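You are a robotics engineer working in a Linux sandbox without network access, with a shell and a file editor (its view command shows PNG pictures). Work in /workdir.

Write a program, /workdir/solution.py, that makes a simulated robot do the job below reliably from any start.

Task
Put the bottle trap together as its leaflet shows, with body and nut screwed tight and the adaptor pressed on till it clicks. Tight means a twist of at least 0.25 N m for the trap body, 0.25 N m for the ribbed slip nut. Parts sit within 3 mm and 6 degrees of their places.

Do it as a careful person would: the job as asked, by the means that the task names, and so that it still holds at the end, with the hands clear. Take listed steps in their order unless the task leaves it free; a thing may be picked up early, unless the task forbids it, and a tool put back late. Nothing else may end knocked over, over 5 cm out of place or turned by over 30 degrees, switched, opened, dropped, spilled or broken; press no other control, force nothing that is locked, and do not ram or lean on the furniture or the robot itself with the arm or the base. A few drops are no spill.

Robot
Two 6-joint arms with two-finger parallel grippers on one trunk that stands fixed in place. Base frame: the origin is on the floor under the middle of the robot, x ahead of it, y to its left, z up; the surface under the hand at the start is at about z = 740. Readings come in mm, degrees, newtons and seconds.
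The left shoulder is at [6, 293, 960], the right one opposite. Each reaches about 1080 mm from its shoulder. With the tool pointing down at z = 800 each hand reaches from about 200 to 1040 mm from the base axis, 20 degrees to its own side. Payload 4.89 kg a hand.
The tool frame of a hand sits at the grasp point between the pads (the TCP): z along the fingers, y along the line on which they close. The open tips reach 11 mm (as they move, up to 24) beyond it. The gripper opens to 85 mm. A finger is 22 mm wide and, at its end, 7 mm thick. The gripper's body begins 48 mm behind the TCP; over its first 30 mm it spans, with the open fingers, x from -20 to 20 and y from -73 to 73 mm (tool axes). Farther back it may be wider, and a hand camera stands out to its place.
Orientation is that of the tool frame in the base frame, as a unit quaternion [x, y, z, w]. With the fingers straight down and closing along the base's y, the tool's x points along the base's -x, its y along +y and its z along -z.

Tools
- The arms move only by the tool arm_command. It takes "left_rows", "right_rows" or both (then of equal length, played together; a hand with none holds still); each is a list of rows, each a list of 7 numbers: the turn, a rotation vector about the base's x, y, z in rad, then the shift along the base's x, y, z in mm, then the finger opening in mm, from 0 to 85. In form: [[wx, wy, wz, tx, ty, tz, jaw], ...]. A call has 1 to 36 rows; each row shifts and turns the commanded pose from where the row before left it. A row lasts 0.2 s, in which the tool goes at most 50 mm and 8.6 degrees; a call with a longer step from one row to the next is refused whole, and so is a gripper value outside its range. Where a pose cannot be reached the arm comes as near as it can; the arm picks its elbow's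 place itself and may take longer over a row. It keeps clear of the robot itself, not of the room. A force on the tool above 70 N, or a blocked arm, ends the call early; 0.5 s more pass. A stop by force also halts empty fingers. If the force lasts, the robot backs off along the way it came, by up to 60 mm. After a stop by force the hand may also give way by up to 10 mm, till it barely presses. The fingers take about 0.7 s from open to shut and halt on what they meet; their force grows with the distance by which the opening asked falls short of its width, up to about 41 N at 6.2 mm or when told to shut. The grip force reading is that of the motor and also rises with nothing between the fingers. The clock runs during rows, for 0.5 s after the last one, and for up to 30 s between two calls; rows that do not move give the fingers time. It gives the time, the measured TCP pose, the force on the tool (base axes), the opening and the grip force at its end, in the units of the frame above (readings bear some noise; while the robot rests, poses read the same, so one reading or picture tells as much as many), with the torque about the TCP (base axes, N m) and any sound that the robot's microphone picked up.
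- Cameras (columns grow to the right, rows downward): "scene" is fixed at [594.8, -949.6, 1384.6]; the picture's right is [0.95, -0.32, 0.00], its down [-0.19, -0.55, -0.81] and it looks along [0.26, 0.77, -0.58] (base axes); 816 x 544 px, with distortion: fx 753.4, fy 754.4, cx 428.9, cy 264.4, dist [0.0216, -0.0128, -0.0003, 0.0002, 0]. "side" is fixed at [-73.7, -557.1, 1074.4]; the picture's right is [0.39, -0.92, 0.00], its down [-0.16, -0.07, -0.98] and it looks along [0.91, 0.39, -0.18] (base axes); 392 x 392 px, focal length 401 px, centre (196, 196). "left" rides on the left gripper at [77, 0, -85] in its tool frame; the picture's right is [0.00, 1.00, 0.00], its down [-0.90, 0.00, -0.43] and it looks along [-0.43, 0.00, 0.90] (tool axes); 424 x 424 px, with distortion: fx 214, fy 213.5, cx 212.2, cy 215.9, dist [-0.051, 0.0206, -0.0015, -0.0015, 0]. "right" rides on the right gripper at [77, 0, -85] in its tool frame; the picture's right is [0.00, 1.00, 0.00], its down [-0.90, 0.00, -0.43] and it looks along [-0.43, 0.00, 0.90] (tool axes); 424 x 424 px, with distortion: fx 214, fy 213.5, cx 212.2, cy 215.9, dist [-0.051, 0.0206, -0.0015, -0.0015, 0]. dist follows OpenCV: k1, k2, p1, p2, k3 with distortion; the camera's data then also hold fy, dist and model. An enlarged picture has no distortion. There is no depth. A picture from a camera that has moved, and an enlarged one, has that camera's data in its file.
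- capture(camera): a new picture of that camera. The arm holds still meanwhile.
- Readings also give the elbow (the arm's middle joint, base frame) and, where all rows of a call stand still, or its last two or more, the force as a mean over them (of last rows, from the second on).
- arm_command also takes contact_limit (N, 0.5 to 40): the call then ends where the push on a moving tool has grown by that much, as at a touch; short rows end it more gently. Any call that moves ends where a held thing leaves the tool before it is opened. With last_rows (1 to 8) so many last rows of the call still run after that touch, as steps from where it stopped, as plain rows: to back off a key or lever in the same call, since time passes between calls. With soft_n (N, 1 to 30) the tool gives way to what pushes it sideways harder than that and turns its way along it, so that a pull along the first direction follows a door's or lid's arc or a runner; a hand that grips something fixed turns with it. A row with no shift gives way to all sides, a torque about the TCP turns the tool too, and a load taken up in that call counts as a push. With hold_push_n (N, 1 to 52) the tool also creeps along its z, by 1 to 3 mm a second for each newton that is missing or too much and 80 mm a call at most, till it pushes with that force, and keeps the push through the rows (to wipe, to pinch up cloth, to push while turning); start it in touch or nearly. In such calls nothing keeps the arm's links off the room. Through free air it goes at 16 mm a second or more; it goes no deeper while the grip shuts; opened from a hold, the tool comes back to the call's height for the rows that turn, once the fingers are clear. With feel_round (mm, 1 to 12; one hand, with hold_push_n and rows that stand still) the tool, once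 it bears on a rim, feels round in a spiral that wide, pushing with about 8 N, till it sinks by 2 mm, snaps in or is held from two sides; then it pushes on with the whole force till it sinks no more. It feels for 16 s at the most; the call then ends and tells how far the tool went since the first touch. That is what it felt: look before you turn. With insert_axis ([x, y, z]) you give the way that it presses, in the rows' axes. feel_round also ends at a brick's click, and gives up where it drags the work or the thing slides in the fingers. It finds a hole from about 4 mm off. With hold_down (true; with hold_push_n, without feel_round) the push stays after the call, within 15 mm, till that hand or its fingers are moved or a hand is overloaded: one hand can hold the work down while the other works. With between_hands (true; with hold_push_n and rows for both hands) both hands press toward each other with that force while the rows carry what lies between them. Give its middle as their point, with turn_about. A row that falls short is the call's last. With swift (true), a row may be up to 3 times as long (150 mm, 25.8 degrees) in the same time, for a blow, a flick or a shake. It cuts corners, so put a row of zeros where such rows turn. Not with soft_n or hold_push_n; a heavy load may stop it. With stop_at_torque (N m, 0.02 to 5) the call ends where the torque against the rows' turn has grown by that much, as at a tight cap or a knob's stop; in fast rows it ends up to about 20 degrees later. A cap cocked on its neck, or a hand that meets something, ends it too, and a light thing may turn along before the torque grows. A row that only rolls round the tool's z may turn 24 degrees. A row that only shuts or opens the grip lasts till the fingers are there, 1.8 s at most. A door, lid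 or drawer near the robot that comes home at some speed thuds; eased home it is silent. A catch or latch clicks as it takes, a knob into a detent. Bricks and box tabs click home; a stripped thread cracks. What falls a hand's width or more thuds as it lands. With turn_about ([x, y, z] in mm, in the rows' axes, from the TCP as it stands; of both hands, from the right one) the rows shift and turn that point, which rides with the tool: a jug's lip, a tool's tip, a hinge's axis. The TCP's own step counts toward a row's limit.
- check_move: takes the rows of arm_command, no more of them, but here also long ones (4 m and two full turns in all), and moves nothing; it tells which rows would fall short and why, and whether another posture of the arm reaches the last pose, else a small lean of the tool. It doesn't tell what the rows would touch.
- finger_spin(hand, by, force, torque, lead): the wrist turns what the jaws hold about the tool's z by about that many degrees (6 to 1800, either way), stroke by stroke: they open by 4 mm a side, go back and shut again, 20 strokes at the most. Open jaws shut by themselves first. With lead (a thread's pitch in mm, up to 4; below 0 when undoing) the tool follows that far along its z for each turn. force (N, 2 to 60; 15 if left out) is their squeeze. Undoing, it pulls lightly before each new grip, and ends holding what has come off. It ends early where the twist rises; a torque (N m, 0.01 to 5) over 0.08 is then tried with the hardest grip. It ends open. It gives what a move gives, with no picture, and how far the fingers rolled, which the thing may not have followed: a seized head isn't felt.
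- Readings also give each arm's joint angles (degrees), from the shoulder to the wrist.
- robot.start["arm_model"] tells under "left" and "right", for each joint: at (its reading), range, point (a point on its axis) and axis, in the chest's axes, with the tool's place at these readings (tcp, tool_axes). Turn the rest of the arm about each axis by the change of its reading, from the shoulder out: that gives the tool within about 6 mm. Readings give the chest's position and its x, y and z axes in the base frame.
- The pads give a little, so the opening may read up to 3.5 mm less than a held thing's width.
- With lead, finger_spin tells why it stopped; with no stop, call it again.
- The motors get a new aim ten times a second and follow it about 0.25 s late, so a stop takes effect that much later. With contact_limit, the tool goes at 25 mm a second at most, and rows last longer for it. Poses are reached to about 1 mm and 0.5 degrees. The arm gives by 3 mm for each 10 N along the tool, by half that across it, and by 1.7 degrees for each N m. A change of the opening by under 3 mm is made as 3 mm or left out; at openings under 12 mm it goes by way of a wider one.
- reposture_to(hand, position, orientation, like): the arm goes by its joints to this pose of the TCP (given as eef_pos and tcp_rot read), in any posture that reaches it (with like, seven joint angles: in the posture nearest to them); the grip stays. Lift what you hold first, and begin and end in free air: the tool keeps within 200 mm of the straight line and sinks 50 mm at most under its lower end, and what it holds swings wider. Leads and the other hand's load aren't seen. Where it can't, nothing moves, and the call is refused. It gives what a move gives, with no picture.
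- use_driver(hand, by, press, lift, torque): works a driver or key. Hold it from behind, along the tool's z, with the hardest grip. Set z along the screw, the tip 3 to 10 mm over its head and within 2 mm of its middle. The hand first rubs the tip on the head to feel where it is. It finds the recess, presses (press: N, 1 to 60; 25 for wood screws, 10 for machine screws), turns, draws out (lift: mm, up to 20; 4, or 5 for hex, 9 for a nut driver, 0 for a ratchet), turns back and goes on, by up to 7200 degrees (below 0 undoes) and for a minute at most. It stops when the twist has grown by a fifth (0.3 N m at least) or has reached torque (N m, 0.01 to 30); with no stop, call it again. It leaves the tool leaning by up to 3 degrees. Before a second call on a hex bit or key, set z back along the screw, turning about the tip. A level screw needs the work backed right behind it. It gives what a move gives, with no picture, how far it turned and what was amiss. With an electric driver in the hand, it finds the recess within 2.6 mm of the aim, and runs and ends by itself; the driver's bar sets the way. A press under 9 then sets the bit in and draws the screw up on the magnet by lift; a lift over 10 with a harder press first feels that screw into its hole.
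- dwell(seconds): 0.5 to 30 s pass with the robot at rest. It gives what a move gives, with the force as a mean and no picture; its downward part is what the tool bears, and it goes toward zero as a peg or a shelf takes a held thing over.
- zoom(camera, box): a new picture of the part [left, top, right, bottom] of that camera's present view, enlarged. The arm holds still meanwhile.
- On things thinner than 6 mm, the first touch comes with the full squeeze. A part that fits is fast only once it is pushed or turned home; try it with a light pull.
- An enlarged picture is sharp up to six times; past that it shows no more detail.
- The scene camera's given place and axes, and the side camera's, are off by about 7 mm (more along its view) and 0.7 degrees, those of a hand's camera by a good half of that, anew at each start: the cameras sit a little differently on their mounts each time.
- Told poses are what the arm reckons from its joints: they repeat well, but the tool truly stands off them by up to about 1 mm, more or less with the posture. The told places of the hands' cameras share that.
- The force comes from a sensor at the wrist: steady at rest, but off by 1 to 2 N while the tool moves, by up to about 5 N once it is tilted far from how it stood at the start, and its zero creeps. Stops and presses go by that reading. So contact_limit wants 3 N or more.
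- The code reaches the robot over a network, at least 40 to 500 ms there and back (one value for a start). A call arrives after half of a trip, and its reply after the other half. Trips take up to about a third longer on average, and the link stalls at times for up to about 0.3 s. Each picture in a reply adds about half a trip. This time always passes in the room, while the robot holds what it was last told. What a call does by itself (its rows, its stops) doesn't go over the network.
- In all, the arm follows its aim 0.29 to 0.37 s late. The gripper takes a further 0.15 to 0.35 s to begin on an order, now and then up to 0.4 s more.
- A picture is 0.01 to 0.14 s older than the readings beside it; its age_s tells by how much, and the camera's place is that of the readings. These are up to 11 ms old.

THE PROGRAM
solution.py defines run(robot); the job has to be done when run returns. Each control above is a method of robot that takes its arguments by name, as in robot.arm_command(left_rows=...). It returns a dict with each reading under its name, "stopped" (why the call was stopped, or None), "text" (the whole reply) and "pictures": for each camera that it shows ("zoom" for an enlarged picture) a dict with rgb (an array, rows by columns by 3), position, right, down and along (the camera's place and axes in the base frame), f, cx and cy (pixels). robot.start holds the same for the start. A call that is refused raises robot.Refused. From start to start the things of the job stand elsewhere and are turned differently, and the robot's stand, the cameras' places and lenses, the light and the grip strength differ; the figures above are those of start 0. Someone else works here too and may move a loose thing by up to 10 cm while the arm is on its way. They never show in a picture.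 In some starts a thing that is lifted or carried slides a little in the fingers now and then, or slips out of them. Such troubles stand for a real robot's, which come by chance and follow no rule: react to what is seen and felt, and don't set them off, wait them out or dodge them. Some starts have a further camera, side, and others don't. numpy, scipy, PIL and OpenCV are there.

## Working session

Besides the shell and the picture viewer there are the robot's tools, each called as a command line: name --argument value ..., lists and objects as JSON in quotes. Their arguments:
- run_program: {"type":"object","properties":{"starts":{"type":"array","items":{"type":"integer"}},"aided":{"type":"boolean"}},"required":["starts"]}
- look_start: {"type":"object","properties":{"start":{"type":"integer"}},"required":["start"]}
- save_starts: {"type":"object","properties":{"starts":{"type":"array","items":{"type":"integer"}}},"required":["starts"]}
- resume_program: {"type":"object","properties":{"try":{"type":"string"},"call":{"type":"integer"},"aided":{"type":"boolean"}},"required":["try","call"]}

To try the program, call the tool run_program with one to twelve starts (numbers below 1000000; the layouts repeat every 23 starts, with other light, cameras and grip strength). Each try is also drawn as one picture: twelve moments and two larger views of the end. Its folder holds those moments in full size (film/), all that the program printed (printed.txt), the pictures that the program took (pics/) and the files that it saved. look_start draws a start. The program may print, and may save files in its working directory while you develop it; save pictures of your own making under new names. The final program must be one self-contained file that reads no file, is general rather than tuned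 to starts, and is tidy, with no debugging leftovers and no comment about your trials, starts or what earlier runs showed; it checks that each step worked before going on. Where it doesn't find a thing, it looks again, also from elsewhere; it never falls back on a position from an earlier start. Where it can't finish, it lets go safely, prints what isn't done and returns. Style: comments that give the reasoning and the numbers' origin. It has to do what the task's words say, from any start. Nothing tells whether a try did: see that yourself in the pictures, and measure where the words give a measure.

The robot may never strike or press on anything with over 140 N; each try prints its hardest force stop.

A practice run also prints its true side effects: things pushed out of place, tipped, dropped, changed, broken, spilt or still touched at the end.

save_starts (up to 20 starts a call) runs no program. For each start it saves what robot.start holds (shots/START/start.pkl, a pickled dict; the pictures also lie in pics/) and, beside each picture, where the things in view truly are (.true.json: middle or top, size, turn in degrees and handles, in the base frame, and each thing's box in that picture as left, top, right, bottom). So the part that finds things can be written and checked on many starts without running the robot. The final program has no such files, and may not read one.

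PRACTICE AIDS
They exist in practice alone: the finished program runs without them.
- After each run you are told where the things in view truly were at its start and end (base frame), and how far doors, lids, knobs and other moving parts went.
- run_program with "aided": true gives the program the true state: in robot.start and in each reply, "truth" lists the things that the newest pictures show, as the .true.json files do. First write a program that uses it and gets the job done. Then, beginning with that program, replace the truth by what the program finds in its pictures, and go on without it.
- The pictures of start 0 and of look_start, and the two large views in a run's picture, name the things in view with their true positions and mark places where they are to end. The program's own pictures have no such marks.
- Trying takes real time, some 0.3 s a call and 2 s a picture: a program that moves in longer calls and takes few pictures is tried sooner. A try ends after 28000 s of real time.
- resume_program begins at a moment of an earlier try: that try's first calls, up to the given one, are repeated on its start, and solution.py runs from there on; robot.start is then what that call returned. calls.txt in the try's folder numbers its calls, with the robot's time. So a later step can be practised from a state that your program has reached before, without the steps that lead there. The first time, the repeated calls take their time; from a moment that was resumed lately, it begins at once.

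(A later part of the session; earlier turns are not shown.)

View /workdir/dev/m1.png

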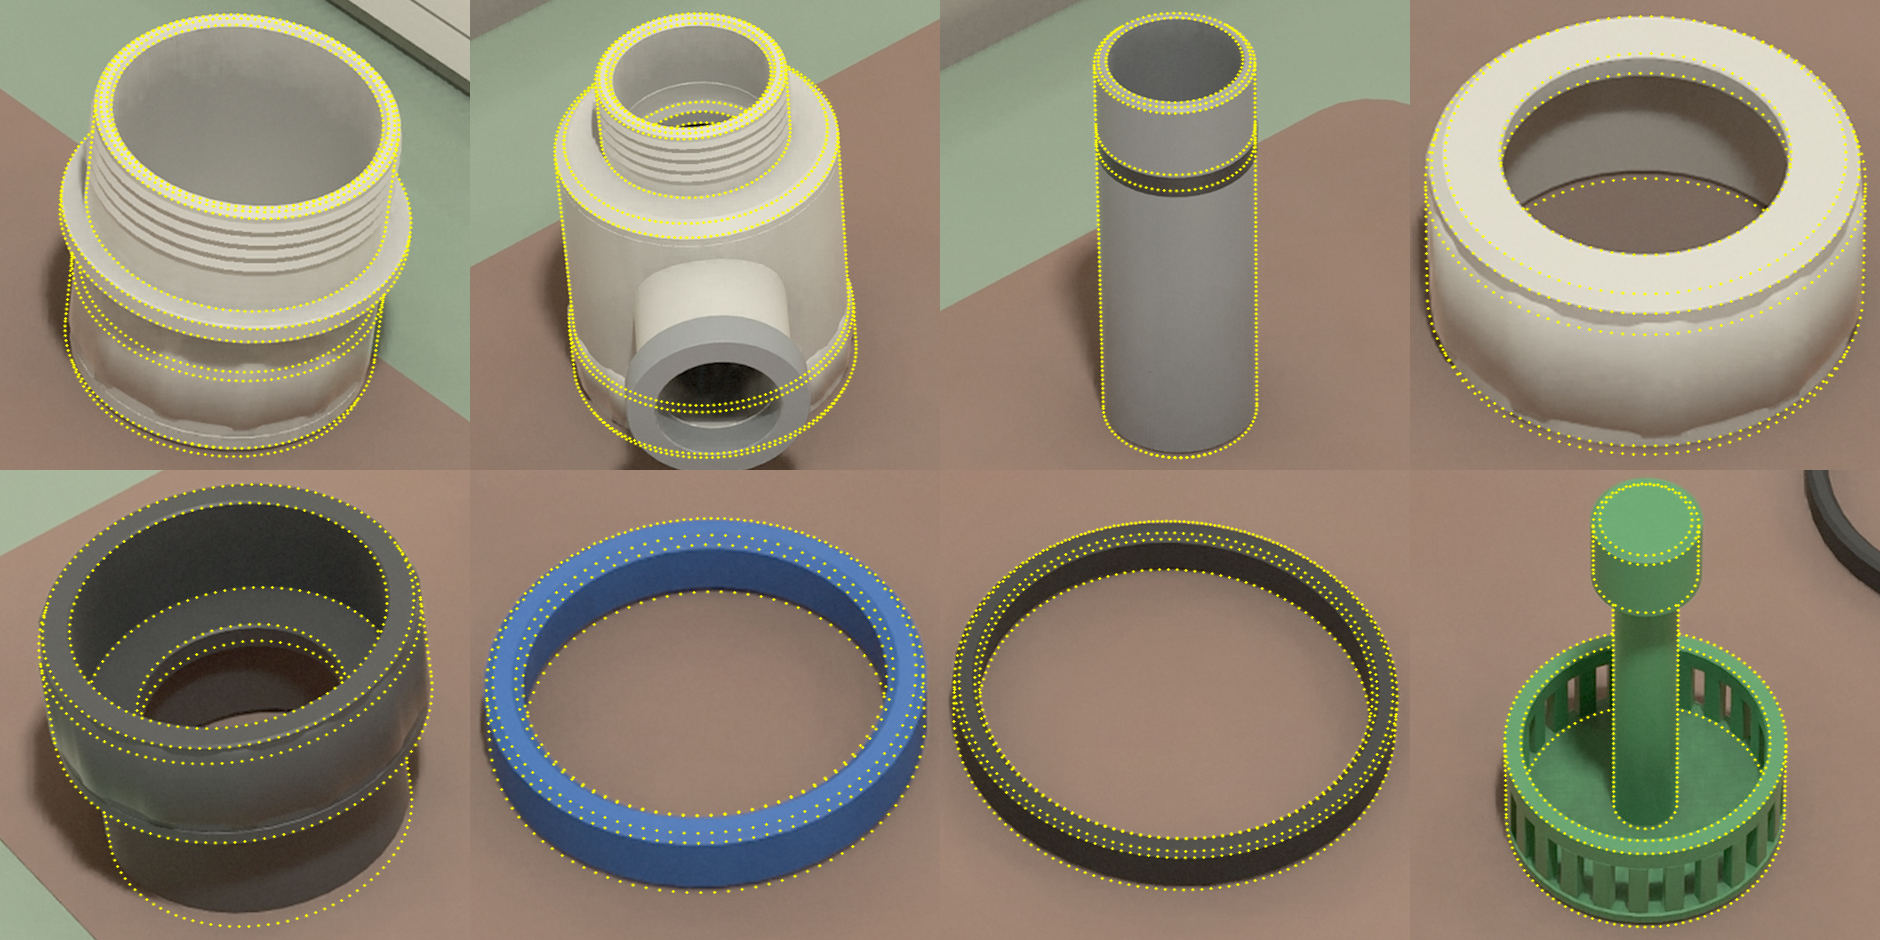

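```bash
cd /workdir; ls; ls dev dev/src runs; cat dev/common.py; cat dev/mini.py
```

```text
dev
pics
runs
shots
solution.py
start0
dev:
V.pkl
common.py
geofit.py
lg.sh
m1.png
m2.png
mini.py
mont.py
ov0.png
ov1.png
ov2.png
ov3.png
overview.py
rect.py
src
tri.py

dev/src:
20_shapes.py

runs:
002_start1
004_start12
005_start10
006_start10
007_start10
008_start10
009_start10
010_start10
011_start10
012_start10
013_start10
014_start10
import pickle,json,glob,numpy as np,cv2
def load(s):
    d=pickle.load(open(f'/workdir/shots/{s}/start.pkl','rb'))
    th={}
    for f in glob.glob(f'/workdir/shots/{s}/pics/*.true.json'):
        for t in json.load(open(f))['things']: th[t['name']]=t
    return d,th
def loadpic(f):
    p=json.load(open(f.replace('.png','.json')))
    p={k:(np.array(v) if isinstance(v,list) else v) for k,v in p.items()}
    p['rgb']=cv2.imread(f)[:,:,::-1].copy()
    return p
def proj(p,X):
    X=np.asarray(X,float)-p['position']
    z=X@p['along']; x=X@p['right']/z; y=X@p['down']/z
    if 'dist' in p:
        k1,k2,p1,p2,k3=p['dist']; r=x*x+y*y; g=1+k1*r+k2*r*r+k3*r**3
        x,y=x*g+2*p1*x*y+p2*(r+2*x*x),y*g+p1*(r+2*y*y)+2*p2*x*y
    return np.stack([p['cx']+p['f']*x,p['cy']+p.get('fy',p['f'])*y],-1)
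def ray(p,uv):
    uv=np.asarray(uv,float).reshape(-1,1,2)
    K=np.array([[p['f'],0,p['cx']],[0,p.get('fy',p['f']),p['cy']],[0,0,1]])
    n=cv2.undistortPoints(uv,K,np.asarray(p.get('dist',np.zeros(5)),float)).reshape(-1,2)
    d=n[:,:1]*p['right']+n[:,1:]*p['down']+p['along']
    return (d/np.linalg.norm(d,axis=1,keepdims=True)).squeeze()
def tframe(th):
    t=th['wooden linen tray']; a=np.radians(t['yaw']+90)
    return np.array(t['centre'][:2]+[0.]),np.array([[np.cos(a),np.sin(a),0],[-np.sin(a),np.cos(a),0],[0,0,1]])
import numpy as np
from scipy.spatial.transform import Rotation as Rot
np.set_printoptions(precision=2,suppress=True,linewidth=200)
DOWN=np.diag([-1.,1,-1])
def pose(yaw,tilt=0):
    return Rot.from_euler('ZY',[yaw,-tilt],degrees=True).as_matrix()@DOWN
def tip(g): return 11+57.15*(np.sqrt(1-((g/2-5)/57.15)**2)-0.755)
def log(*a):
    with open('log.txt','a') as f: print(*a,file=f)
class H:
    def __init__(s,robot,hand,gap=85):
        s.robot=robot;s.T={};s.h=hand;s.gap=gap;s.up(robot.start)
    def up(s,r):
        s.r=r
        if r.get('truth'): s.T={t['name'].split()[-1]:t for t in r['truth']}
        if s.h+'_eef_pos' in r:
            s.p=np.array(r[s.h+'_eef_pos']);s.R=Rot.from_quat(r[s.h+'_tcp_rot']).as_matrix()
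        return r
    def say(s,m):
        r=s.r;h=s.h
        e=Rot.from_matrix(s.R@DOWN).as_euler('ZYX',degrees=True)
        log(m,'t',r.get('time_s'),s.p,e,'F',r.get(h+'_force'),'T',r.get(h+'_wrist_torque'),'gap',r.get(h+'_finger_gap'),r.get(h+'_gripper_force'),(r.get('stopped') or '')[:90],{k:v for k,v in r.items() if not k.startswith(('left_','right_','chest','right joints','left joints','stopped')) and k not in('text','truth','pictures','time_s','stopped','arm_model')} or '')
    def tr(s,*n):
        for k in n: t=s.T.get(k); log('   ',k,t and (t['centre'],t['yaw'],t['tilt'],t['foot_top_z']),t and {a:b for a,b in t.items() if a not in('name','centre','size','yaw','tilt','foot_top_z','box')} or '')
    def rows(s,rows,**kw):
        for i in range(0,len(rows),36):
            r=s.up(s.robot.arm_command(**{s.h+'_rows':[list(map(float,x)) for x in rows[i:i+36]]},**kw))
            if r['stopped']: break
            if 'out of reach' in r['text']: s.say('reach'); raise RuntimeError('reach')
        return r
    def go(s,p=None,R=None,gap=None,step=30,turn=8,still=1,**kw):
        if gap is not None: s.gap=gap
        d=np.zeros(3) if p is None else np.array(p)-s.p
        w=np.zeros(3) if R is None else Rot.from_matrix(R@s.R.T).as_rotvec()
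        n=int(max(1,np.ceil(np.linalg.norm(d)/step),np.ceil(np.degrees(np.linalg.norm(w))/turn)))
        return s.rows([[*w/n,*d/n,s.gap]]*n+[[0]*6+[s.gap]]*still,**kw)
    def by(s,d,**kw): return s.go(s.p+d,**kw)
    def grip(s,g,n=3): s.gap=g; return s.rows([[0]*6+[g]]*n)
    def cap(s,c=None):
        r=s.robot.capture(camera=c or s.h); 
        if r.get('truth'): s.T={t['name'].split()[-1]:t for t in r['truth']}
        return r['pictures'][c or s.h]
    def zoom(s,X,rad,cam=None):
        if cam is None:
            x=s.R.T@(np.array(X)-s.p)-[77,0,-85]; c=np.array([[0,1,0],[-.903,0,-.43],[-.43,0,.903]])@x; f,cx,cy,W,Hh=214,212,216,424,424
        else:
            x=np.array(X)-cam['position']; c=np.array([cam['right'],cam['down'],cam['along']])@x; f,cx,cy=cam['f'],cam['cx'],cam['cy'];Hh,W=cam['rgb'].shape[:2]
        u,v,h=cx+f*c[0]/c[2],cy+f*c[1]/c[2],f*rad/c[2]
        b=[max(0,u-h),max(0,v-h),min(W,u+h),min(Hh,v+h)]
        r=s.robot.zoom(camera=s.h if cam is None else 'scene',box=[int(round(k)) for k in b])
        if r.get('truth'): s.T={t['name'].split()[-1]:t for t in r['truth']}
        p=r['pictures']['zoom'];p['tcp']=s.p.copy();p['R']=s.R.copy();p['q']=s.r.get(s.h+'_joint angles');return p
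    def axis(s,n):
        t=s.T[n];c=np.array(t['centre'][:2])
        if n=='body': a=np.radians(t['yaw']);c=c-14*np.array([np.cos(a),np.sin(a)])
        return c
    def exact(s,p,R):
        for i in range(3):
            s.go(p,R,still=1)
            if np.linalg.norm(s.p-p)<.3: break
def spin(h,deg,step=12,**kw):
    n=int(np.ceil(abs(deg)/step));return h.rows([[0,0,np.radians(deg/n),0,0,0,h.gap]]*n,**kw)
```

```bash
cd /workdir; cat dev/src/20_shapes.py; cat dev/geofit.py; cat dev/lg.sh; cat dev/mont.py
```

```text
# ---------------------------------------------------------------------------
# The parts as solids of revolution
# ---------------------------------------------------------------------------

class Shape:
    """A solid of revolution, given by its cross-section as (radius, height) corners.

    The corners run from the foot up the outside and down the inside.
    """

    def __init__(self, *corners):
        self.a = np.array(corners, float)
        self.b = np.roll(self.a, -1, axis=0)
        self.radius, self.height = self.a.max(axis=0)

    def outline(self, eye, spacing):
        """Points and tangents of all that can show as an edge: corner circles and flanks."""
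        points, tangents = [], []
        far, facing = np.hypot(eye[0], eye[1]) + 1e-9, np.arctan2(eye[1], eye[0])
        for (r, z), (r2, z2) in zip(self.a, self.b):
            if r > 0:
                t = facing + np.linspace(0, 2 * np.pi, max(8, int(2 * np.pi * r / spacing)), endpoint=False)
                points.append(np.stack([r * np.cos(t), r * np.sin(t), z + 0 * t], axis=1))
                tangents.append(np.stack([-np.sin(t), np.cos(t), 0 * t], axis=1))
            if abs(z2 - z) < 2 or r + r2 == 0:
                continue
            # A flank shows where the line of sight grazes it.
            graze = (r + (r2 - r) * (eye[2] - z) / (z2 - z)) / far
            if abs(graze) < 1:
                count = int(np.ceil(abs(z2 - z) / spacing))
                share = (np.arange(count)[:, None] + 0.5) / count
                for t in facing + np.arccos(graze) * np.array([-1, 1]):
                    run = np.array([(r2 - r) * np.cos(t), (r2 - r) * np.sin(t), z2 - z])
                    points.append([r * np.cos(t), r * np.sin(t), z] + share * run)
                    tangents.append(np.tile(unit(run), (count, 1)))
        return np.vstack(points), np.vstack(tangents)

    def hides(self, points, eye):
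        """Which of the points have this solid between them and the eye."""
        d = unit(eye - points)
        d[np.abs(d[:, 2]) < 1e-6, 2] = 1e-6
        px, py, pz, dx, dy, dz = (v[:, None] for v in (*points.T, *d.T))
        rise = self.b[:, 1] - self.a[:, 1]
        rise = np.where(np.abs(rise) < 1e-3, 1e-3, rise)
        slope = (self.b[:, 0] - self.a[:, 0]) / rise
        # Each side of the section sweeps a cone, which a ray meets at the roots of a quadratic.
        r0, dr = self.a[:, 0] + slope * (pz - self.a[:, 1]), slope * dz
        a, b, c = dx * dx + dy * dy - dr * dr + 1e-12, px * dx + py * dy - r0 * dr, px * px + py * py - r0 * r0
        square = b * b - a * c
        root = np.sqrt(np.maximum(square, 0))
        hit = np.zeros(len(points), bool)
        for t in ((-b - root) / a, (-b + root) / a):
            share = (pz + t * dz - self.a[:, 1]) / rise
            hit |= ((square > 0) & (t > 0.2) & (share >= 0) & (share <= 1)).any(axis=1)
        return hit
from common import *
from scipy.spatial.transform import Rotation as Rot
from scipy.optimize import least_squares
import sys
np.set_printoptions(precision=2,suppress=True,linewidth=200)
def unit(v): return v/np.linalg.norm(v,axis=-1,keepdims=True)
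exec(open('/workdir/dev/src/20_shapes.py').read())
# parameterised profiles
M={
'bowl':(dict(r0=25.6,z0=2,r1=26.6,z1=19,r2=25.5,zf=31,rf=29.5,zg=34,rn=25.3,c=.8,H=56,ri=22.7,ci=.8,fl=4),
 lambda p:[(0,0),(p.r0,0),(p.r0,p.z0),(p.r1,p.z0+1),(p.r1,p.z1),(p.r2,p.z1+1),(p.r2,p.zf),(p.rf,p.zf),(p.rf,p.zg),(p.rn,p.zg),(p.rn,p.H-p.c),(p.rn-p.c,p.H),(p.ri+p.ci,p.H),(p.ri,p.H-p.ci),(p.ri,p.fl),(0,p.fl)]),
'seal':(dict(ro=29.5,ri=26.2,H=7,c=.6,ci=.6),lambda p:[(p.ro,0),(p.ro,p.H-p.c),(p.ro-p.c,p.H),(p.ri+p.ci,p.H),(p.ri,p.H-p.ci),(p.ri,p.cb)]),
'washer':(dict(ro=19.2,ri=16,H=7,c=.6,ci=.6),lambda p:[(p.ro,0),(p.ro,p.H-p.c),(p.ro-p.c,p.H),(p.ri+p.ci,p.H),(p.ri,p.H-p.ci),(p.ri,p.cb)]),
'tube':(dict(ro=15.5,ri=13.2,H=90,c=.8,b0=70,b1=74,cb=.8),lambda p:[(p.ri,0),(p.ro-p.cb,0),(p.ro,p.cb),(p.ro,p.b0),(p.ro,p.b1),(p.ro,p.H-p.c),(p.ro-p.c,p.H),(p.ri,p.H)]),
'nut':(dict(r0=23.5,ro=24.2,z0=2,z1=19,H=23,c=1.5,ri=16,t=3,rw=20),lambda p:[(p.rw,0),(p.r0,0),(p.ro,p.z0),(p.ro,p.z1),(p.r0,p.H-p.c),(p.r0-p.c,p.H),(p.ri,p.H),(p.ri,p.H-p.t),(p.rw,p.H-p.t)]),
'adaptor':(dict(r0=19,zs=16,r1=23.5,z0=20,z1=34,rt=22.8,H=36,ri=19.5,zf=21,rh=13,zh=18,rs=16),lambda p:[(p.rs,0),(p.r0,0),(p.r0,p.zs),(p.r1,p.z0),(p.r1,p.z1),(p.rt,p.H),(p.ri,p.H),(p.ri,p.zf),(p.rh,p.zf),(p.rh,p.zh),(p.rs,p.zh)]),
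'body':(dict(r0=28.5,r1=29.4,z0=2,z1=14,r2=28.5,zs=63.5,cs=2,rn=19,H=80,c=.8,ri=16,ci=.8,zf=58,rh=13),lambda p:[(25.8,0),(p.r0,0),(p.r1,p.z0),(p.r1,p.z1),(p.r2,p.z1+1),(p.r2,p.zs-p.cs),(p.r2-p.cs,p.zs),(p.rn,p.zs),(p.rn,p.H-p.c),(p.rn-p.c,p.H),(p.ri+p.ci,p.H),(p.ri,p.H-p.ci),(p.ri,p.zf),(p.rh,p.zf),(p.rh,p.zf-3),(25.8,p.zf-3)]),
'sieve':(dict(ro=22,hb=18,ri=19.5,fl=2.5,rs=5,zk=58,rk=8,H=70,c=1),lambda p:[(0,0),(p.ro,0),(p.ro,p.hb),(p.ri,p.hb),(p.ri,p.fl),(p.rs,p.fl),(p.rs,p.zk),(p.rk,p.zk),(p.rk,p.H-p.c),(p.rk-p.c,p.H),(0,p.H)])}
for k in('seal','washer'): M[k][0]['cb']=.3
from types import SimpleNamespace as NS
def shape(n,par=None): return Shape(*M[n][1](NS(**(par or M[n][0]))))
def views():
    out,T0,_=pickle.load(open('/workdir/runs/005_start10/geo.pkl','rb'))
    out=[o for o in out if o[0]!='sieve']+pickle.load(open('/workdir/runs/006_start10/geo2.pkl','rb'))
    V=[]
    def ax(t,n):
        c=np.array(t['centre'][:2]+[740.])
        if n=='body': a=np.radians(t['yaw']);c[:2]-=14.2*np.array([np.cos(a),np.sin(a)])
        return c
    for n,p in out: V.append([n,p,ax(T0[n],n),'hand'])
    d,th=load(12);th={k.split()[-1]:v for k,v in th.items()}
    for i,n in enumerate('bowl body tube nut adaptor washer seal sieve'.split()):
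        V.append([n,loadpic('/workdir/runs/004_start12/pics/%03d_zoom.png'%(6+i)),ax(th[n],n),'scene'])
    return V
def grad(p,s):
    im=cv2.GaussianBlur(np.log(p['rgb'].astype(np.float32)+20),(0,0),s)
    return cv2.Sobel(im,-1,1,0)*s/8,cv2.Sobel(im,-1,0,1)*s/8
def samples(S,p,c,sp=1.):
    eye=p['position']-c;P,T=S.outline(eye,sp);k=~S.hides(P,eye);P,T=P[k]+c,T[k]
    q=proj(p,P);t=unit(proj(p,P+.01*T)-q);return P,q,np.stack([-t[:,1],t[:,0]],1)
def coarse(S,p,c,R):
    for s,rng,st,ds in ((3,R,3,(-.04,-.02,0,.02,.04)),(1.5,5,1,(-.015,-.01,-.005,0,.005,.01,.015))):
        gx,gy=grad(p,s);xx,xy,yy=(gx*gx).sum(2),(gx*gy).sum(2),(gy*gy).sum(2);m=np.sqrt(xx+yy)+1e-9;w=1/(m*(m+.1));A,B=(xx-yy)*w,2*xy*w
        best=None
        for d in ds:
            c1=c+d*(c-p['position'])
            P,q,n=samples(S,p,c1,2.);o=np.stack(np.meshgrid(*[np.arange(-rng,rng+1,st)]*2),-1).reshape(-1,1,2)
            Q=np.rint(q+o).astype(int);x=Q[...,0].clip(0,A.shape[1]-1);y=Q[...,1].clip(0,A.shape[0]-1)
            sc=(A[y,x]*(n[:,0]**2-n[:,1]**2)+B[y,x]*2*n[:,0]*n[:,1]).mean(1);i=sc.argmax()
            z=(P.mean(0)-p['position'])@p['along']/p['f']
            if best is None or sc[i]>best[0]: best=(sc[i],c1+z*(o[i,0,0]*p['right']+o[i,0,1]*p['down']))
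        c=best[1]
    return c,best[0]
def draw(S,p,c,W=560):
    P,q,n=samples(S,p,c,1.2);lo=q.min(0)-12;hi=q.max(0)+12;k=W/(hi-lo).max();m=(lo+hi)/2
    im=cv2.warpAffine(p['rgb'][:,:,::-1],np.array([[k,0,W/2-k*m[0]],[0,k,W/2-k*m[1]]]),(W,W),flags=cv2.INTER_CUBIC)
    im=(255*(im/255.)**.6).astype(np.uint8)
    for u,v in (q-m)*k+W/2: cv2.circle(im,(int(u*16),int(v*16)),14,(0,255,255),-1,cv2.LINE_AA,4)
    return im
if __name__=='__main__':
    V=views();ims=[]
    for v in V:
        n,p,c,kind=v;S=shape(n);c1,sc=coarse(S,p,c,60 if kind=='hand' else 210);v.append(c1)
        if kind=='scene': ims.append(draw(S,p,c1,470))
    pickle.dump(V,open('V.pkl','wb'))
    cv2.imwrite('m1.png',np.vstack([np.hstack(ims[:4]),np.hstack(ims[4:])]))
cd /workdir; date; R=$(ls -d runs/* | tail -1); cut -c1-330 $R/log.txt | sed 's/\.0\b//g' | awk '/^    /{printf "%s",$0;next}{printf "\n%s",$0}' | tr -s ' '
import sys,cv2,numpy as np,os
# usage: mont.py out cols width files...
out,cols,w=sys.argv[1],int(sys.argv[2]),int(sys.argv[3])
ims=[]
for f in sys.argv[4:]:
    i=cv2.imread(f); i=cv2.resize(i,(w,int(round(i.shape[0]*w/i.shape[1]))),interpolation=cv2.INTER_AREA if w<i.shape[1] else cv2.INTER_CUBIC)
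    cv2.putText(i,os.path.basename(f)[:-4],(4,14),0,0.45,(0,255,255),1); ims.append(i)
h=max(i.shape[0] for i in ims)
ims=[np.pad(i,((0,h-i.shape[0]),(0,0),(0,0))) for i in ims]
while len(ims)%cols: ims.append(np.zeros_like(ims[0]))
cv2.imwrite(out,np.vstack([np.hstack(ims[k:k+cols]) for k in range(0,len(ims),cols)]))
```

View /workdir/start0/pics/000_scene.png

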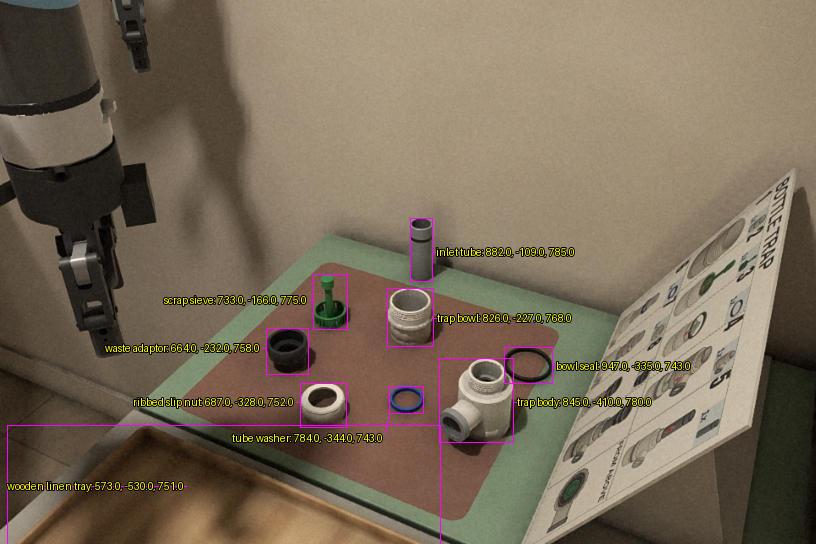

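```bash
cd /workdir; tail -n +68 solution.py; echo ------; wc -l runs/014_start10/calls.txt; awk 'NR>170' runs/014_start10/calls.txt | cut -c1-150 | head -120; bash dev/lg.sh | tail -40 | cut -c1-400
```

```text
    h.by([0,0,45],step=5);h.go(R=pose(-160));h.go([740,-260,882]);h.by([0,0,-16],step=3);h.grip(56);h.by([0,0,40]);h.go(R=pose(-90));h.go(R=pose(0));h.cap('scene');h.tr('body','bowl')
    b=fetch(h,'tube',np.zeros(2),830-18+24,50,pose(0),975);h.exact([*b,962],pose(0));h.by([0,0,-32],step=3,contact_limit=6);h.say('tube down')
    h.grip(50);h.by([0,0,50]);h.cap();h.tr('tube','body','bowl');top=h.T['tube']['foot_top_z'][1]
    R=pose(53)
    b=fetch(h,'washer',-14.5*R[:2,1],767.5,17,R,top+50);h.exact([*b,top+33],R);h.zoom([*h.axis('bowl'),top],35);h.tr('washer','tube')
    h.by([0,0,-12],step=1,contact_limit=4);h.say('washer down');h.zoom([*h.axis('bowl'),top],35);h.tr('washer','tube');h.grip(14);h.zoom([*h.axis('bowl'),top],35);h.tr('washer');h.by([0,0,40]);h.zoom([*h.axis('bowl'),top-30],50);h.zoom([*b,880],70,sc);h.tr('washer','tube')
    R=pose(-30)
    b=fetch(h,'nut',np.zeros(2),763-13+22,68,R,top+55);h.exact([*b,top+38],R);h.by([0,0,-90],step=3,contact_limit=8);h.say('nut down');h.zoom([*b,880],70,sc);h.tr('nut','washer','tube','bowl')
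    h.by([0,0,-6],step=2);h.say('pushed');deg=120
    for k in range(3):
        r=h.rows([[0,0,np.radians(-20),0,0,-2.5/18,0]]*(deg//20));h.say('turn');h.cap('scene');h.tr('nut','bowl')
        z=h.p[2];h.by([0,0,h.r['right_force'][2]/1.9]);h.grip(62);h.by([0,0,3]);deg=300;spin(h,deg,24)
        if k<2: h.go([*h.axis('bowl'),z],h.R);h.grip(0);h.by([0,0,-7],step=2)
        if h.r['right_finger_gap']<40: return
    b=h.axis('bowl');h.exact([*b,874+24+4],pose(150));h.grip(34.5);h.zoom([*b,880],45);h.by([0,0,-4-26],step=3);h.say('pressed');h.zoom([*b,880],70,sc);h.tr('nut','bowl')
    for d in (-5,-5,-10,-20,5,5,5,5,-30):
        spin(h,d,4);h.say(d);h.cap('scene');h.tr('nut','bowl')
    h.by([0,0,33],step=4);h.grip(60);h.by([0,0,90]);h.go(R=pose(0))
    R=pose(-50)
    b=fetch(h,'adaptor',np.zeros(2),776-14+22,68,R,top+65);h.exact([*b,top+48],R);h.zoom([*b,top+10],50);h.by([0,0,-25],step=1.5,contact_limit=5);h.say('adaptor down');h.cap();h.tr('adaptor')
    for k in range(7):
        h.by([0,0,-3],step=1);h.say('push');h.cap();h.tr('adaptor')
        if h.r['right_force'][2]>24: break
    log(h.r['text'][-300:]);h.zoom([*b,900],70,sc)
------
350 runs/014_start10/calls.txt
171 278.0 s capture
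172 281.0 s arm_command
173 281.3 s capture
174 284.4 s arm_command
175 284.7 s capture
176 286.7 s arm_command
177 287.1 s capture
178 288.9 s arm_command
179 289.1 s capture
180 290.6 s arm_command
181 290.9 s capture
182 292.3 s arm_command
183 292.6 s capture
184 294.0 s arm_command
185 294.3 s capture
186 295.8 s arm_command
187 296.1 s capture
188 297.6 s arm_command
189 297.9 s capture
190 299.3 s arm_command
191 299.7 s capture
192 301.1 s arm_command
193 301.4 s capture
194 303.0 s arm_command
195 303.3 s capture
196 305.0 s arm_command
197 305.2 s capture
198 306.7 s dwell
199 307.0 s capture
200 310.0 s arm_command
201 311.8 s arm_command
202 313.7 s arm_command
203 316.1 s arm_command
204 318.0 s arm_command
205 319.5 s arm_command
206 322.5 s arm_command
207 326.0 s arm_command
208 326.3 s capture
209 328.2 s arm_command
210 330.5 s arm_command
211 330.9 s capture
212 332.3 s arm_command
213 334.4 s arm_command
214 335.8 s arm_command
215 337.1 s arm_command
216 339.2 s arm_command
217 341.6 s arm_command
218 341.9 s capture
219 344.4 s arm_command
220 344.7 s capture
221 346.1 s arm_command
222 347.4 s arm_command
223 348.8 s arm_command
224 352.1 s arm_command
225 354.1 s arm_command
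226 355.6 s arm_command
227 355.9 s capture
228 357.3 s arm_command
229 359.9 s arm_command
230 360.1 s capture
231 361.6 s arm_command
232 364.4 s arm_command
233 365.8 s arm_command
234 367.1 s arm_command
235 369.1 s arm_command
236 372.0 s arm_command
237 372.3 s capture
238 374.4 s arm_command
239 374.7 s capture
240 376.2 s arm_command
241 377.5 s arm_command
242 378.9 s arm_command
243 379.2 s zoom
244 382.5 s arm_command
245 382.8 s zoom
246 384.9 s arm_command
247 385.2 s zoom
248 386.8 s arm_command
249 387.1 s zoom
250 387.6 s zoom
251 389.0 s arm_command
252 392.4 s arm_command
253 392.7 s capture
254 394.2 s arm_command
255 396.9 s arm_command
256 398.3 s arm_command
257 399.7 s arm_command
258 402.4 s arm_command
259 405.3 s arm_command
260 405.6 s capture
261 407.8 s arm_command
262 408.1 s capture
263 409.6 s arm_command
264 410.9 s arm_command
265 412.3 s arm_command
266 415.1 s arm_command
267 415.4 s zoom
268 417.3 s arm_command
269 419.5 s arm_command
270 419.8 s capture
271 421.2 s arm_command
272 423.0 s arm_command
273 424.4 s arm_command
274 427.9 s arm_command
275 429.2 s arm_command
276 431.4 s arm_command
277 433.3 s arm_command
278 437.2 s arm_command
279 437.5 s capture
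280 439.1 s arm_command
281 441.1 s arm_command
282 442.4 s arm_command
283 445.9 s arm_command
284 447.3 s arm_command
285 449.4 s arm_command
286 451.4 s arm_command
287 455.3 s arm_command
288 455.5 s capture
289 457.1 s arm_command
290 459.0 s arm_command
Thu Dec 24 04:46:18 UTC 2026

s t 306.7 [ 780.6 -370.4 866.7] [177.94 0.46 0.11] F [-0.9, 1.5, 55] T [0.23, 0.27, 0.04] gap 38.4 28.9 body ([754, -262, 821], -10, 0, [781, 861]) bowl ([740, -260, 768], 54, 0, [740, 796]) 
tube gripped t 339.2 [ 876.1 -376.7 835.4] [-0.34 0.34 -0.12] F [-0.1, -0.7, 0.4] T [0.1, -0.01, 0.01] gap 31.5 29 tube ([876, -377, 925], -144, 1, [880, 971]) 
tube down t 352.1 [ 739.7 -259.6 934.3] [ 0.46 -0.23 -0. ] F [-1.3, -0.8, 0.8] T [0.09, -0.17, 0.03] gap 31.5 28.8 stopped in row 12 (right hand): the force on the tool changed by as much as was asked; the tube ([740, -259, 884], -143, 0, [839, 929]) body ([754, -262, 821], -10, 0, [781, 861]) bowl ([740, -260, 768], 54, 0, [740, 796]) 
washer gripped t 369.1 [ 846. -339.3 766.8] [53.34 0.15 0.21] F [-1.2, -0.4, 0] T [0.03, -0.16, 0.02] gap 6 28.2 washer ([833, -329, 957], 126, 1, [953, 961]) washer ([740, -261, 940], 115, 1, [936, 944]) tube ([740, -259, 884], -143, 0, [839, 929]) 
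washer down t 382.5 [ 753.4 -270. 953.5] [53.34 0.05 0.15] F [-0.8, -0.5, 2] T [0.05, -0.1, 0.01] gap 5.7 27.6 stopped in row 12 (right hand): the force on the tool changed by as much as was asked; the washer ([740, -261, 932], 115, 3, [927, 937]) tube ([740, -259, 884], -143, 0, [839, 929]) washer ([741, -261, 927], 112, 25, [913, 941]) washer ([741, -261, 927], 112, 25, [913, 941]) tube ([740, -
nut gripped t 402.4 [ 788.5 -171.9 772. ] [-29.91 0.16 -0.28] F [-1.4, -0.5, 1.1] T [0.08, -0.17, 0] gap 49.2 28.5 nut ([788, -173, 964], 37, 0, [952, 975]) 
nut down t 415.1 [ 740.3 -259.4 947. ] [-29.8 0.16 -0.28] F [-0.3, -0.7, 1.3] T [0.05, -0.05, 0.03] gap 49.2 28.9 stopped in row 10 (right hand): the force on the tool changed by as much as was asked; the nut ([740, -260, 926], 37, 0, [915, 938]) washer ([741, -261, 926], 112, 27, [912, 941]) tube ([740, -259, 884], -142, 0, [839, 929]) bowl ([740, -260, 768], 54, 0, [740, 796]) 
pushed t 417.3 [ 740.7 -259.3 946.7] [-29.91 -0.09 -0.33] F [-0.7, -1.1, 11.7] T [0.05, -0.07, 0.02] gap 49.2 28.2 
turn t 419.5 [ 740.9 -259.4 946.1] [-149.62 0.42 -0.24] F [-1.8, 0.3, 11.8] T [0.03, -0.18, 0.08] gap 48.9 28.5 nut ([740, -259, 926], -84, 0, [914, 938]) bowl ([740, -259, 768], 52, 0, [740, 796]) 
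turn t 437.2 [ 740.7 -259.2 943.7] [-149.51 0.34 -0.38] F [-1.5, -1.1, 11.6] T [0.16, -0.13, 0.1] gap 48.3 27.5 nut ([740, -260, 926], -27, 2, [913, 939]) bowl ([741, -259, 768], 50, 0, [740, 796]) 
turn t 455.3 [ 740.4 -259.1 942.6] [-149.73 0.36 -0.02] F [-0.2, -1.1, 15.8] T [0.01, -0.08, 0.11] gap 48 28 nut ([741, -259, 926], 31, 3, [913, 939]) bowl ([740, -259, 768], 48, 0, [740, 796]) 
pressed t 473.6 [ 740.8 -259.2 898.6] [149.62 0.75 0.15] F [-5.5, -2.1, 52.3] T [-0.21, 0.09, 0.02] gap 55.5 20 nut ([740, -259, 925], 31, 5, [911, 940]) bowl ([740, -259, 768], 48, 0, [740, 796]) 
-5 t 475.3 [ 741.1 -259.2 898.2] [145.2 0.72 0.01] F [-4, -1.1, 51.1] T [-0.18, 0.3, 0.21] gap 56.1 20.3 nut ([741, -259, 925], 27, 6, [911, 940]) bowl ([740, -259, 768], 47, 0, [740, 796]) 
-5 t 477.1 [ 741.2 -259.1 898.1] [140.38 0.47 -0.05] F [-2.4, -2.2, 51.2] T [-0.09, 0.09, 0.22] gap 56.1 19.8 nut ([741, -259, 925], 22, 6, [911, 940]) bowl ([740, -259, 768], 46, 0, [740, 796]) 
-10 t 479.1 [ 741.4 -259.3 898. ] [130.2 0.26 -0.25] F [-2.9, -2.9, 51.6] T [-0.07, 0.17, 0.25] gap 56.4 19.9 nut ([741, -260, 925], 12, 5, [911, 940]) bowl ([740, -258, 768], 45, 0, [740, 796]) 
-20 t 481.4 [ 740.9 -259.2 897.8] [110.11 0.06 -0.32] F [-5.7, -1.8, 51.4] T [0.03, 0.13, 0.24] gap 56.4 19.6 nut ([741, -260, 925], -8, 5, [911, 940]) bowl ([740, -258, 768], 44, 0, [740, 796]) 
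5 t 483.4 [ 741.3 -258.7 897.7] [114.34 0.01 -0.41] F [-4.4, -1.4, 51.6] T [0.11, 0.21, -0.18] gap 56.7 19.9 nut ([741, -259, 925], -3, 5, [911, 940]) bowl ([740, -258, 768], 44, 0, [740, 796]) 
5 t 485.2 [ 741.7 -258.3 898. ] [119.23 0.08 -0.31] F [-3.8, -1.5, 50] T [0.08, 0.24, -0.16] gap 57.3 19.8 nut ([741, -259, 925], 1, 5, [911, 940]) bowl ([740, -258, 768], 45, 0, [740, 796]) 
5 t 486.9 [ 741.6 -258. 897.9] [124.36 0.15 -0.21] F [-2.8, 0.1, 50.1] T [0.14, 0.23, -0.14] gap 57.3 19.4 nut ([741, -259, 925], 6, 5, [911, 940]) bowl ([740, -258, 768], 46, 0, [740, 796]) 
5 t 488.7 [ 741.6 -257.8 897.8] [129.18 0.31 -0.15] F [-2.9, 0.9, 49.6] T [0.05, 0.18, -0.18] gap 57.3 19.6 nut ([741, -258, 925], 11, 5, [911, 939]) bowl ([740, -258, 768], 46, 0, [740, 796]) 
-30 t 491.7 [ 741.2 -258.4 897.5] [100.39 -0.03 -0.57] F [-5.9, -1.7, 49.8] T [0.09, 0.09, 0.26] gap 57.6 19.4 nut ([741, -259, 925], -18, 5, [911, 939]) bowl ([741, -258, 768], 45, 0, [740, 796]) 
adaptor gripped t 515.9 [ 647.1 -337.9 784.1] [-50.05 0.06 -0.15] F [-1.1, -0.4, 0.1] T [0.05, -0.13, 0.02] gap 48.9 28.7 adaptor ([646, -338, 967], -68, 0, [949, 985]) 
adaptor down t 528.2 [ 741.1 -257.9 976.3] [-49.9 -0.1 0.05] F [-1.6, 0.3, 3.6] T [0.05, -0.34, 0.04] gap 48.9 29.1 stopped in row 6 (right hand): the force on the tool changed by as much as was asked; the adaptor ([740, -258, 954], -68, 1, [936, 973]) 
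push t 530.4 [ 740.8 -257.8 976.3] [-49.9 -0.03 -0.62] F [-0.5, 0.9, 8.1] T [0, -0.18, 0.02] gap 48.9 28.4 adaptor ([740, -258, 954], -68, 1, [936, 973]) 
push t 532.6 [ 741.1 -257.5 975.8] [-49.9 -0.09 -0.46] F [-0.6, 1.7, 13.8] T [-0.01, -0.16, 0.03] gap 48.9 28.8 adaptor ([741, -258, 954], -68, 1, [935, 972]) 
push t 534.8 [ 740.4 -257.4 975.6] [-49.9 -0.14 -0.31] F [0.1, 1.8, 17.9] T [0.03, -0.19, 0.04] gap 48.9 29 adaptor ([740, -258, 953], -68, 1, [935, 972]) 
push t 537 [ 740.6 -257.6 974.4] [-49.9 -0.09 -0.46] F [-0.5, 1.9, 21.7] T [-0.01, -0.03, 0.03] gap 48.9 29.3 adaptor ([740, -258, 952], -68, 1, [934, 971]) 
push t 539.1 [ 740.9 -257.5 973.4] [-49.9 -0.24 -0.52] F [-0.9, 1.6, 26.1] T [-0.05, -0.05, 0.02] gap 48.9 28.4 adaptor ([740, -258, 952], -68, 1, [933, 970]) 
ght_gripper_force: 28.4
right_joint angles: [2.5, 30.2, 0, 76.5, 106.3, 90.4, 52.4]
right_elbow: [273, -403.8, 1327.1]
right joints allow a turn about the tool's z of: [120, -220]
chest position: [-0.5, 0.2, 960]
chest axes: [[1, 0, 0.0006], [0, 1, -0.0003], [-0.0006, 0.0003, 1]]
```

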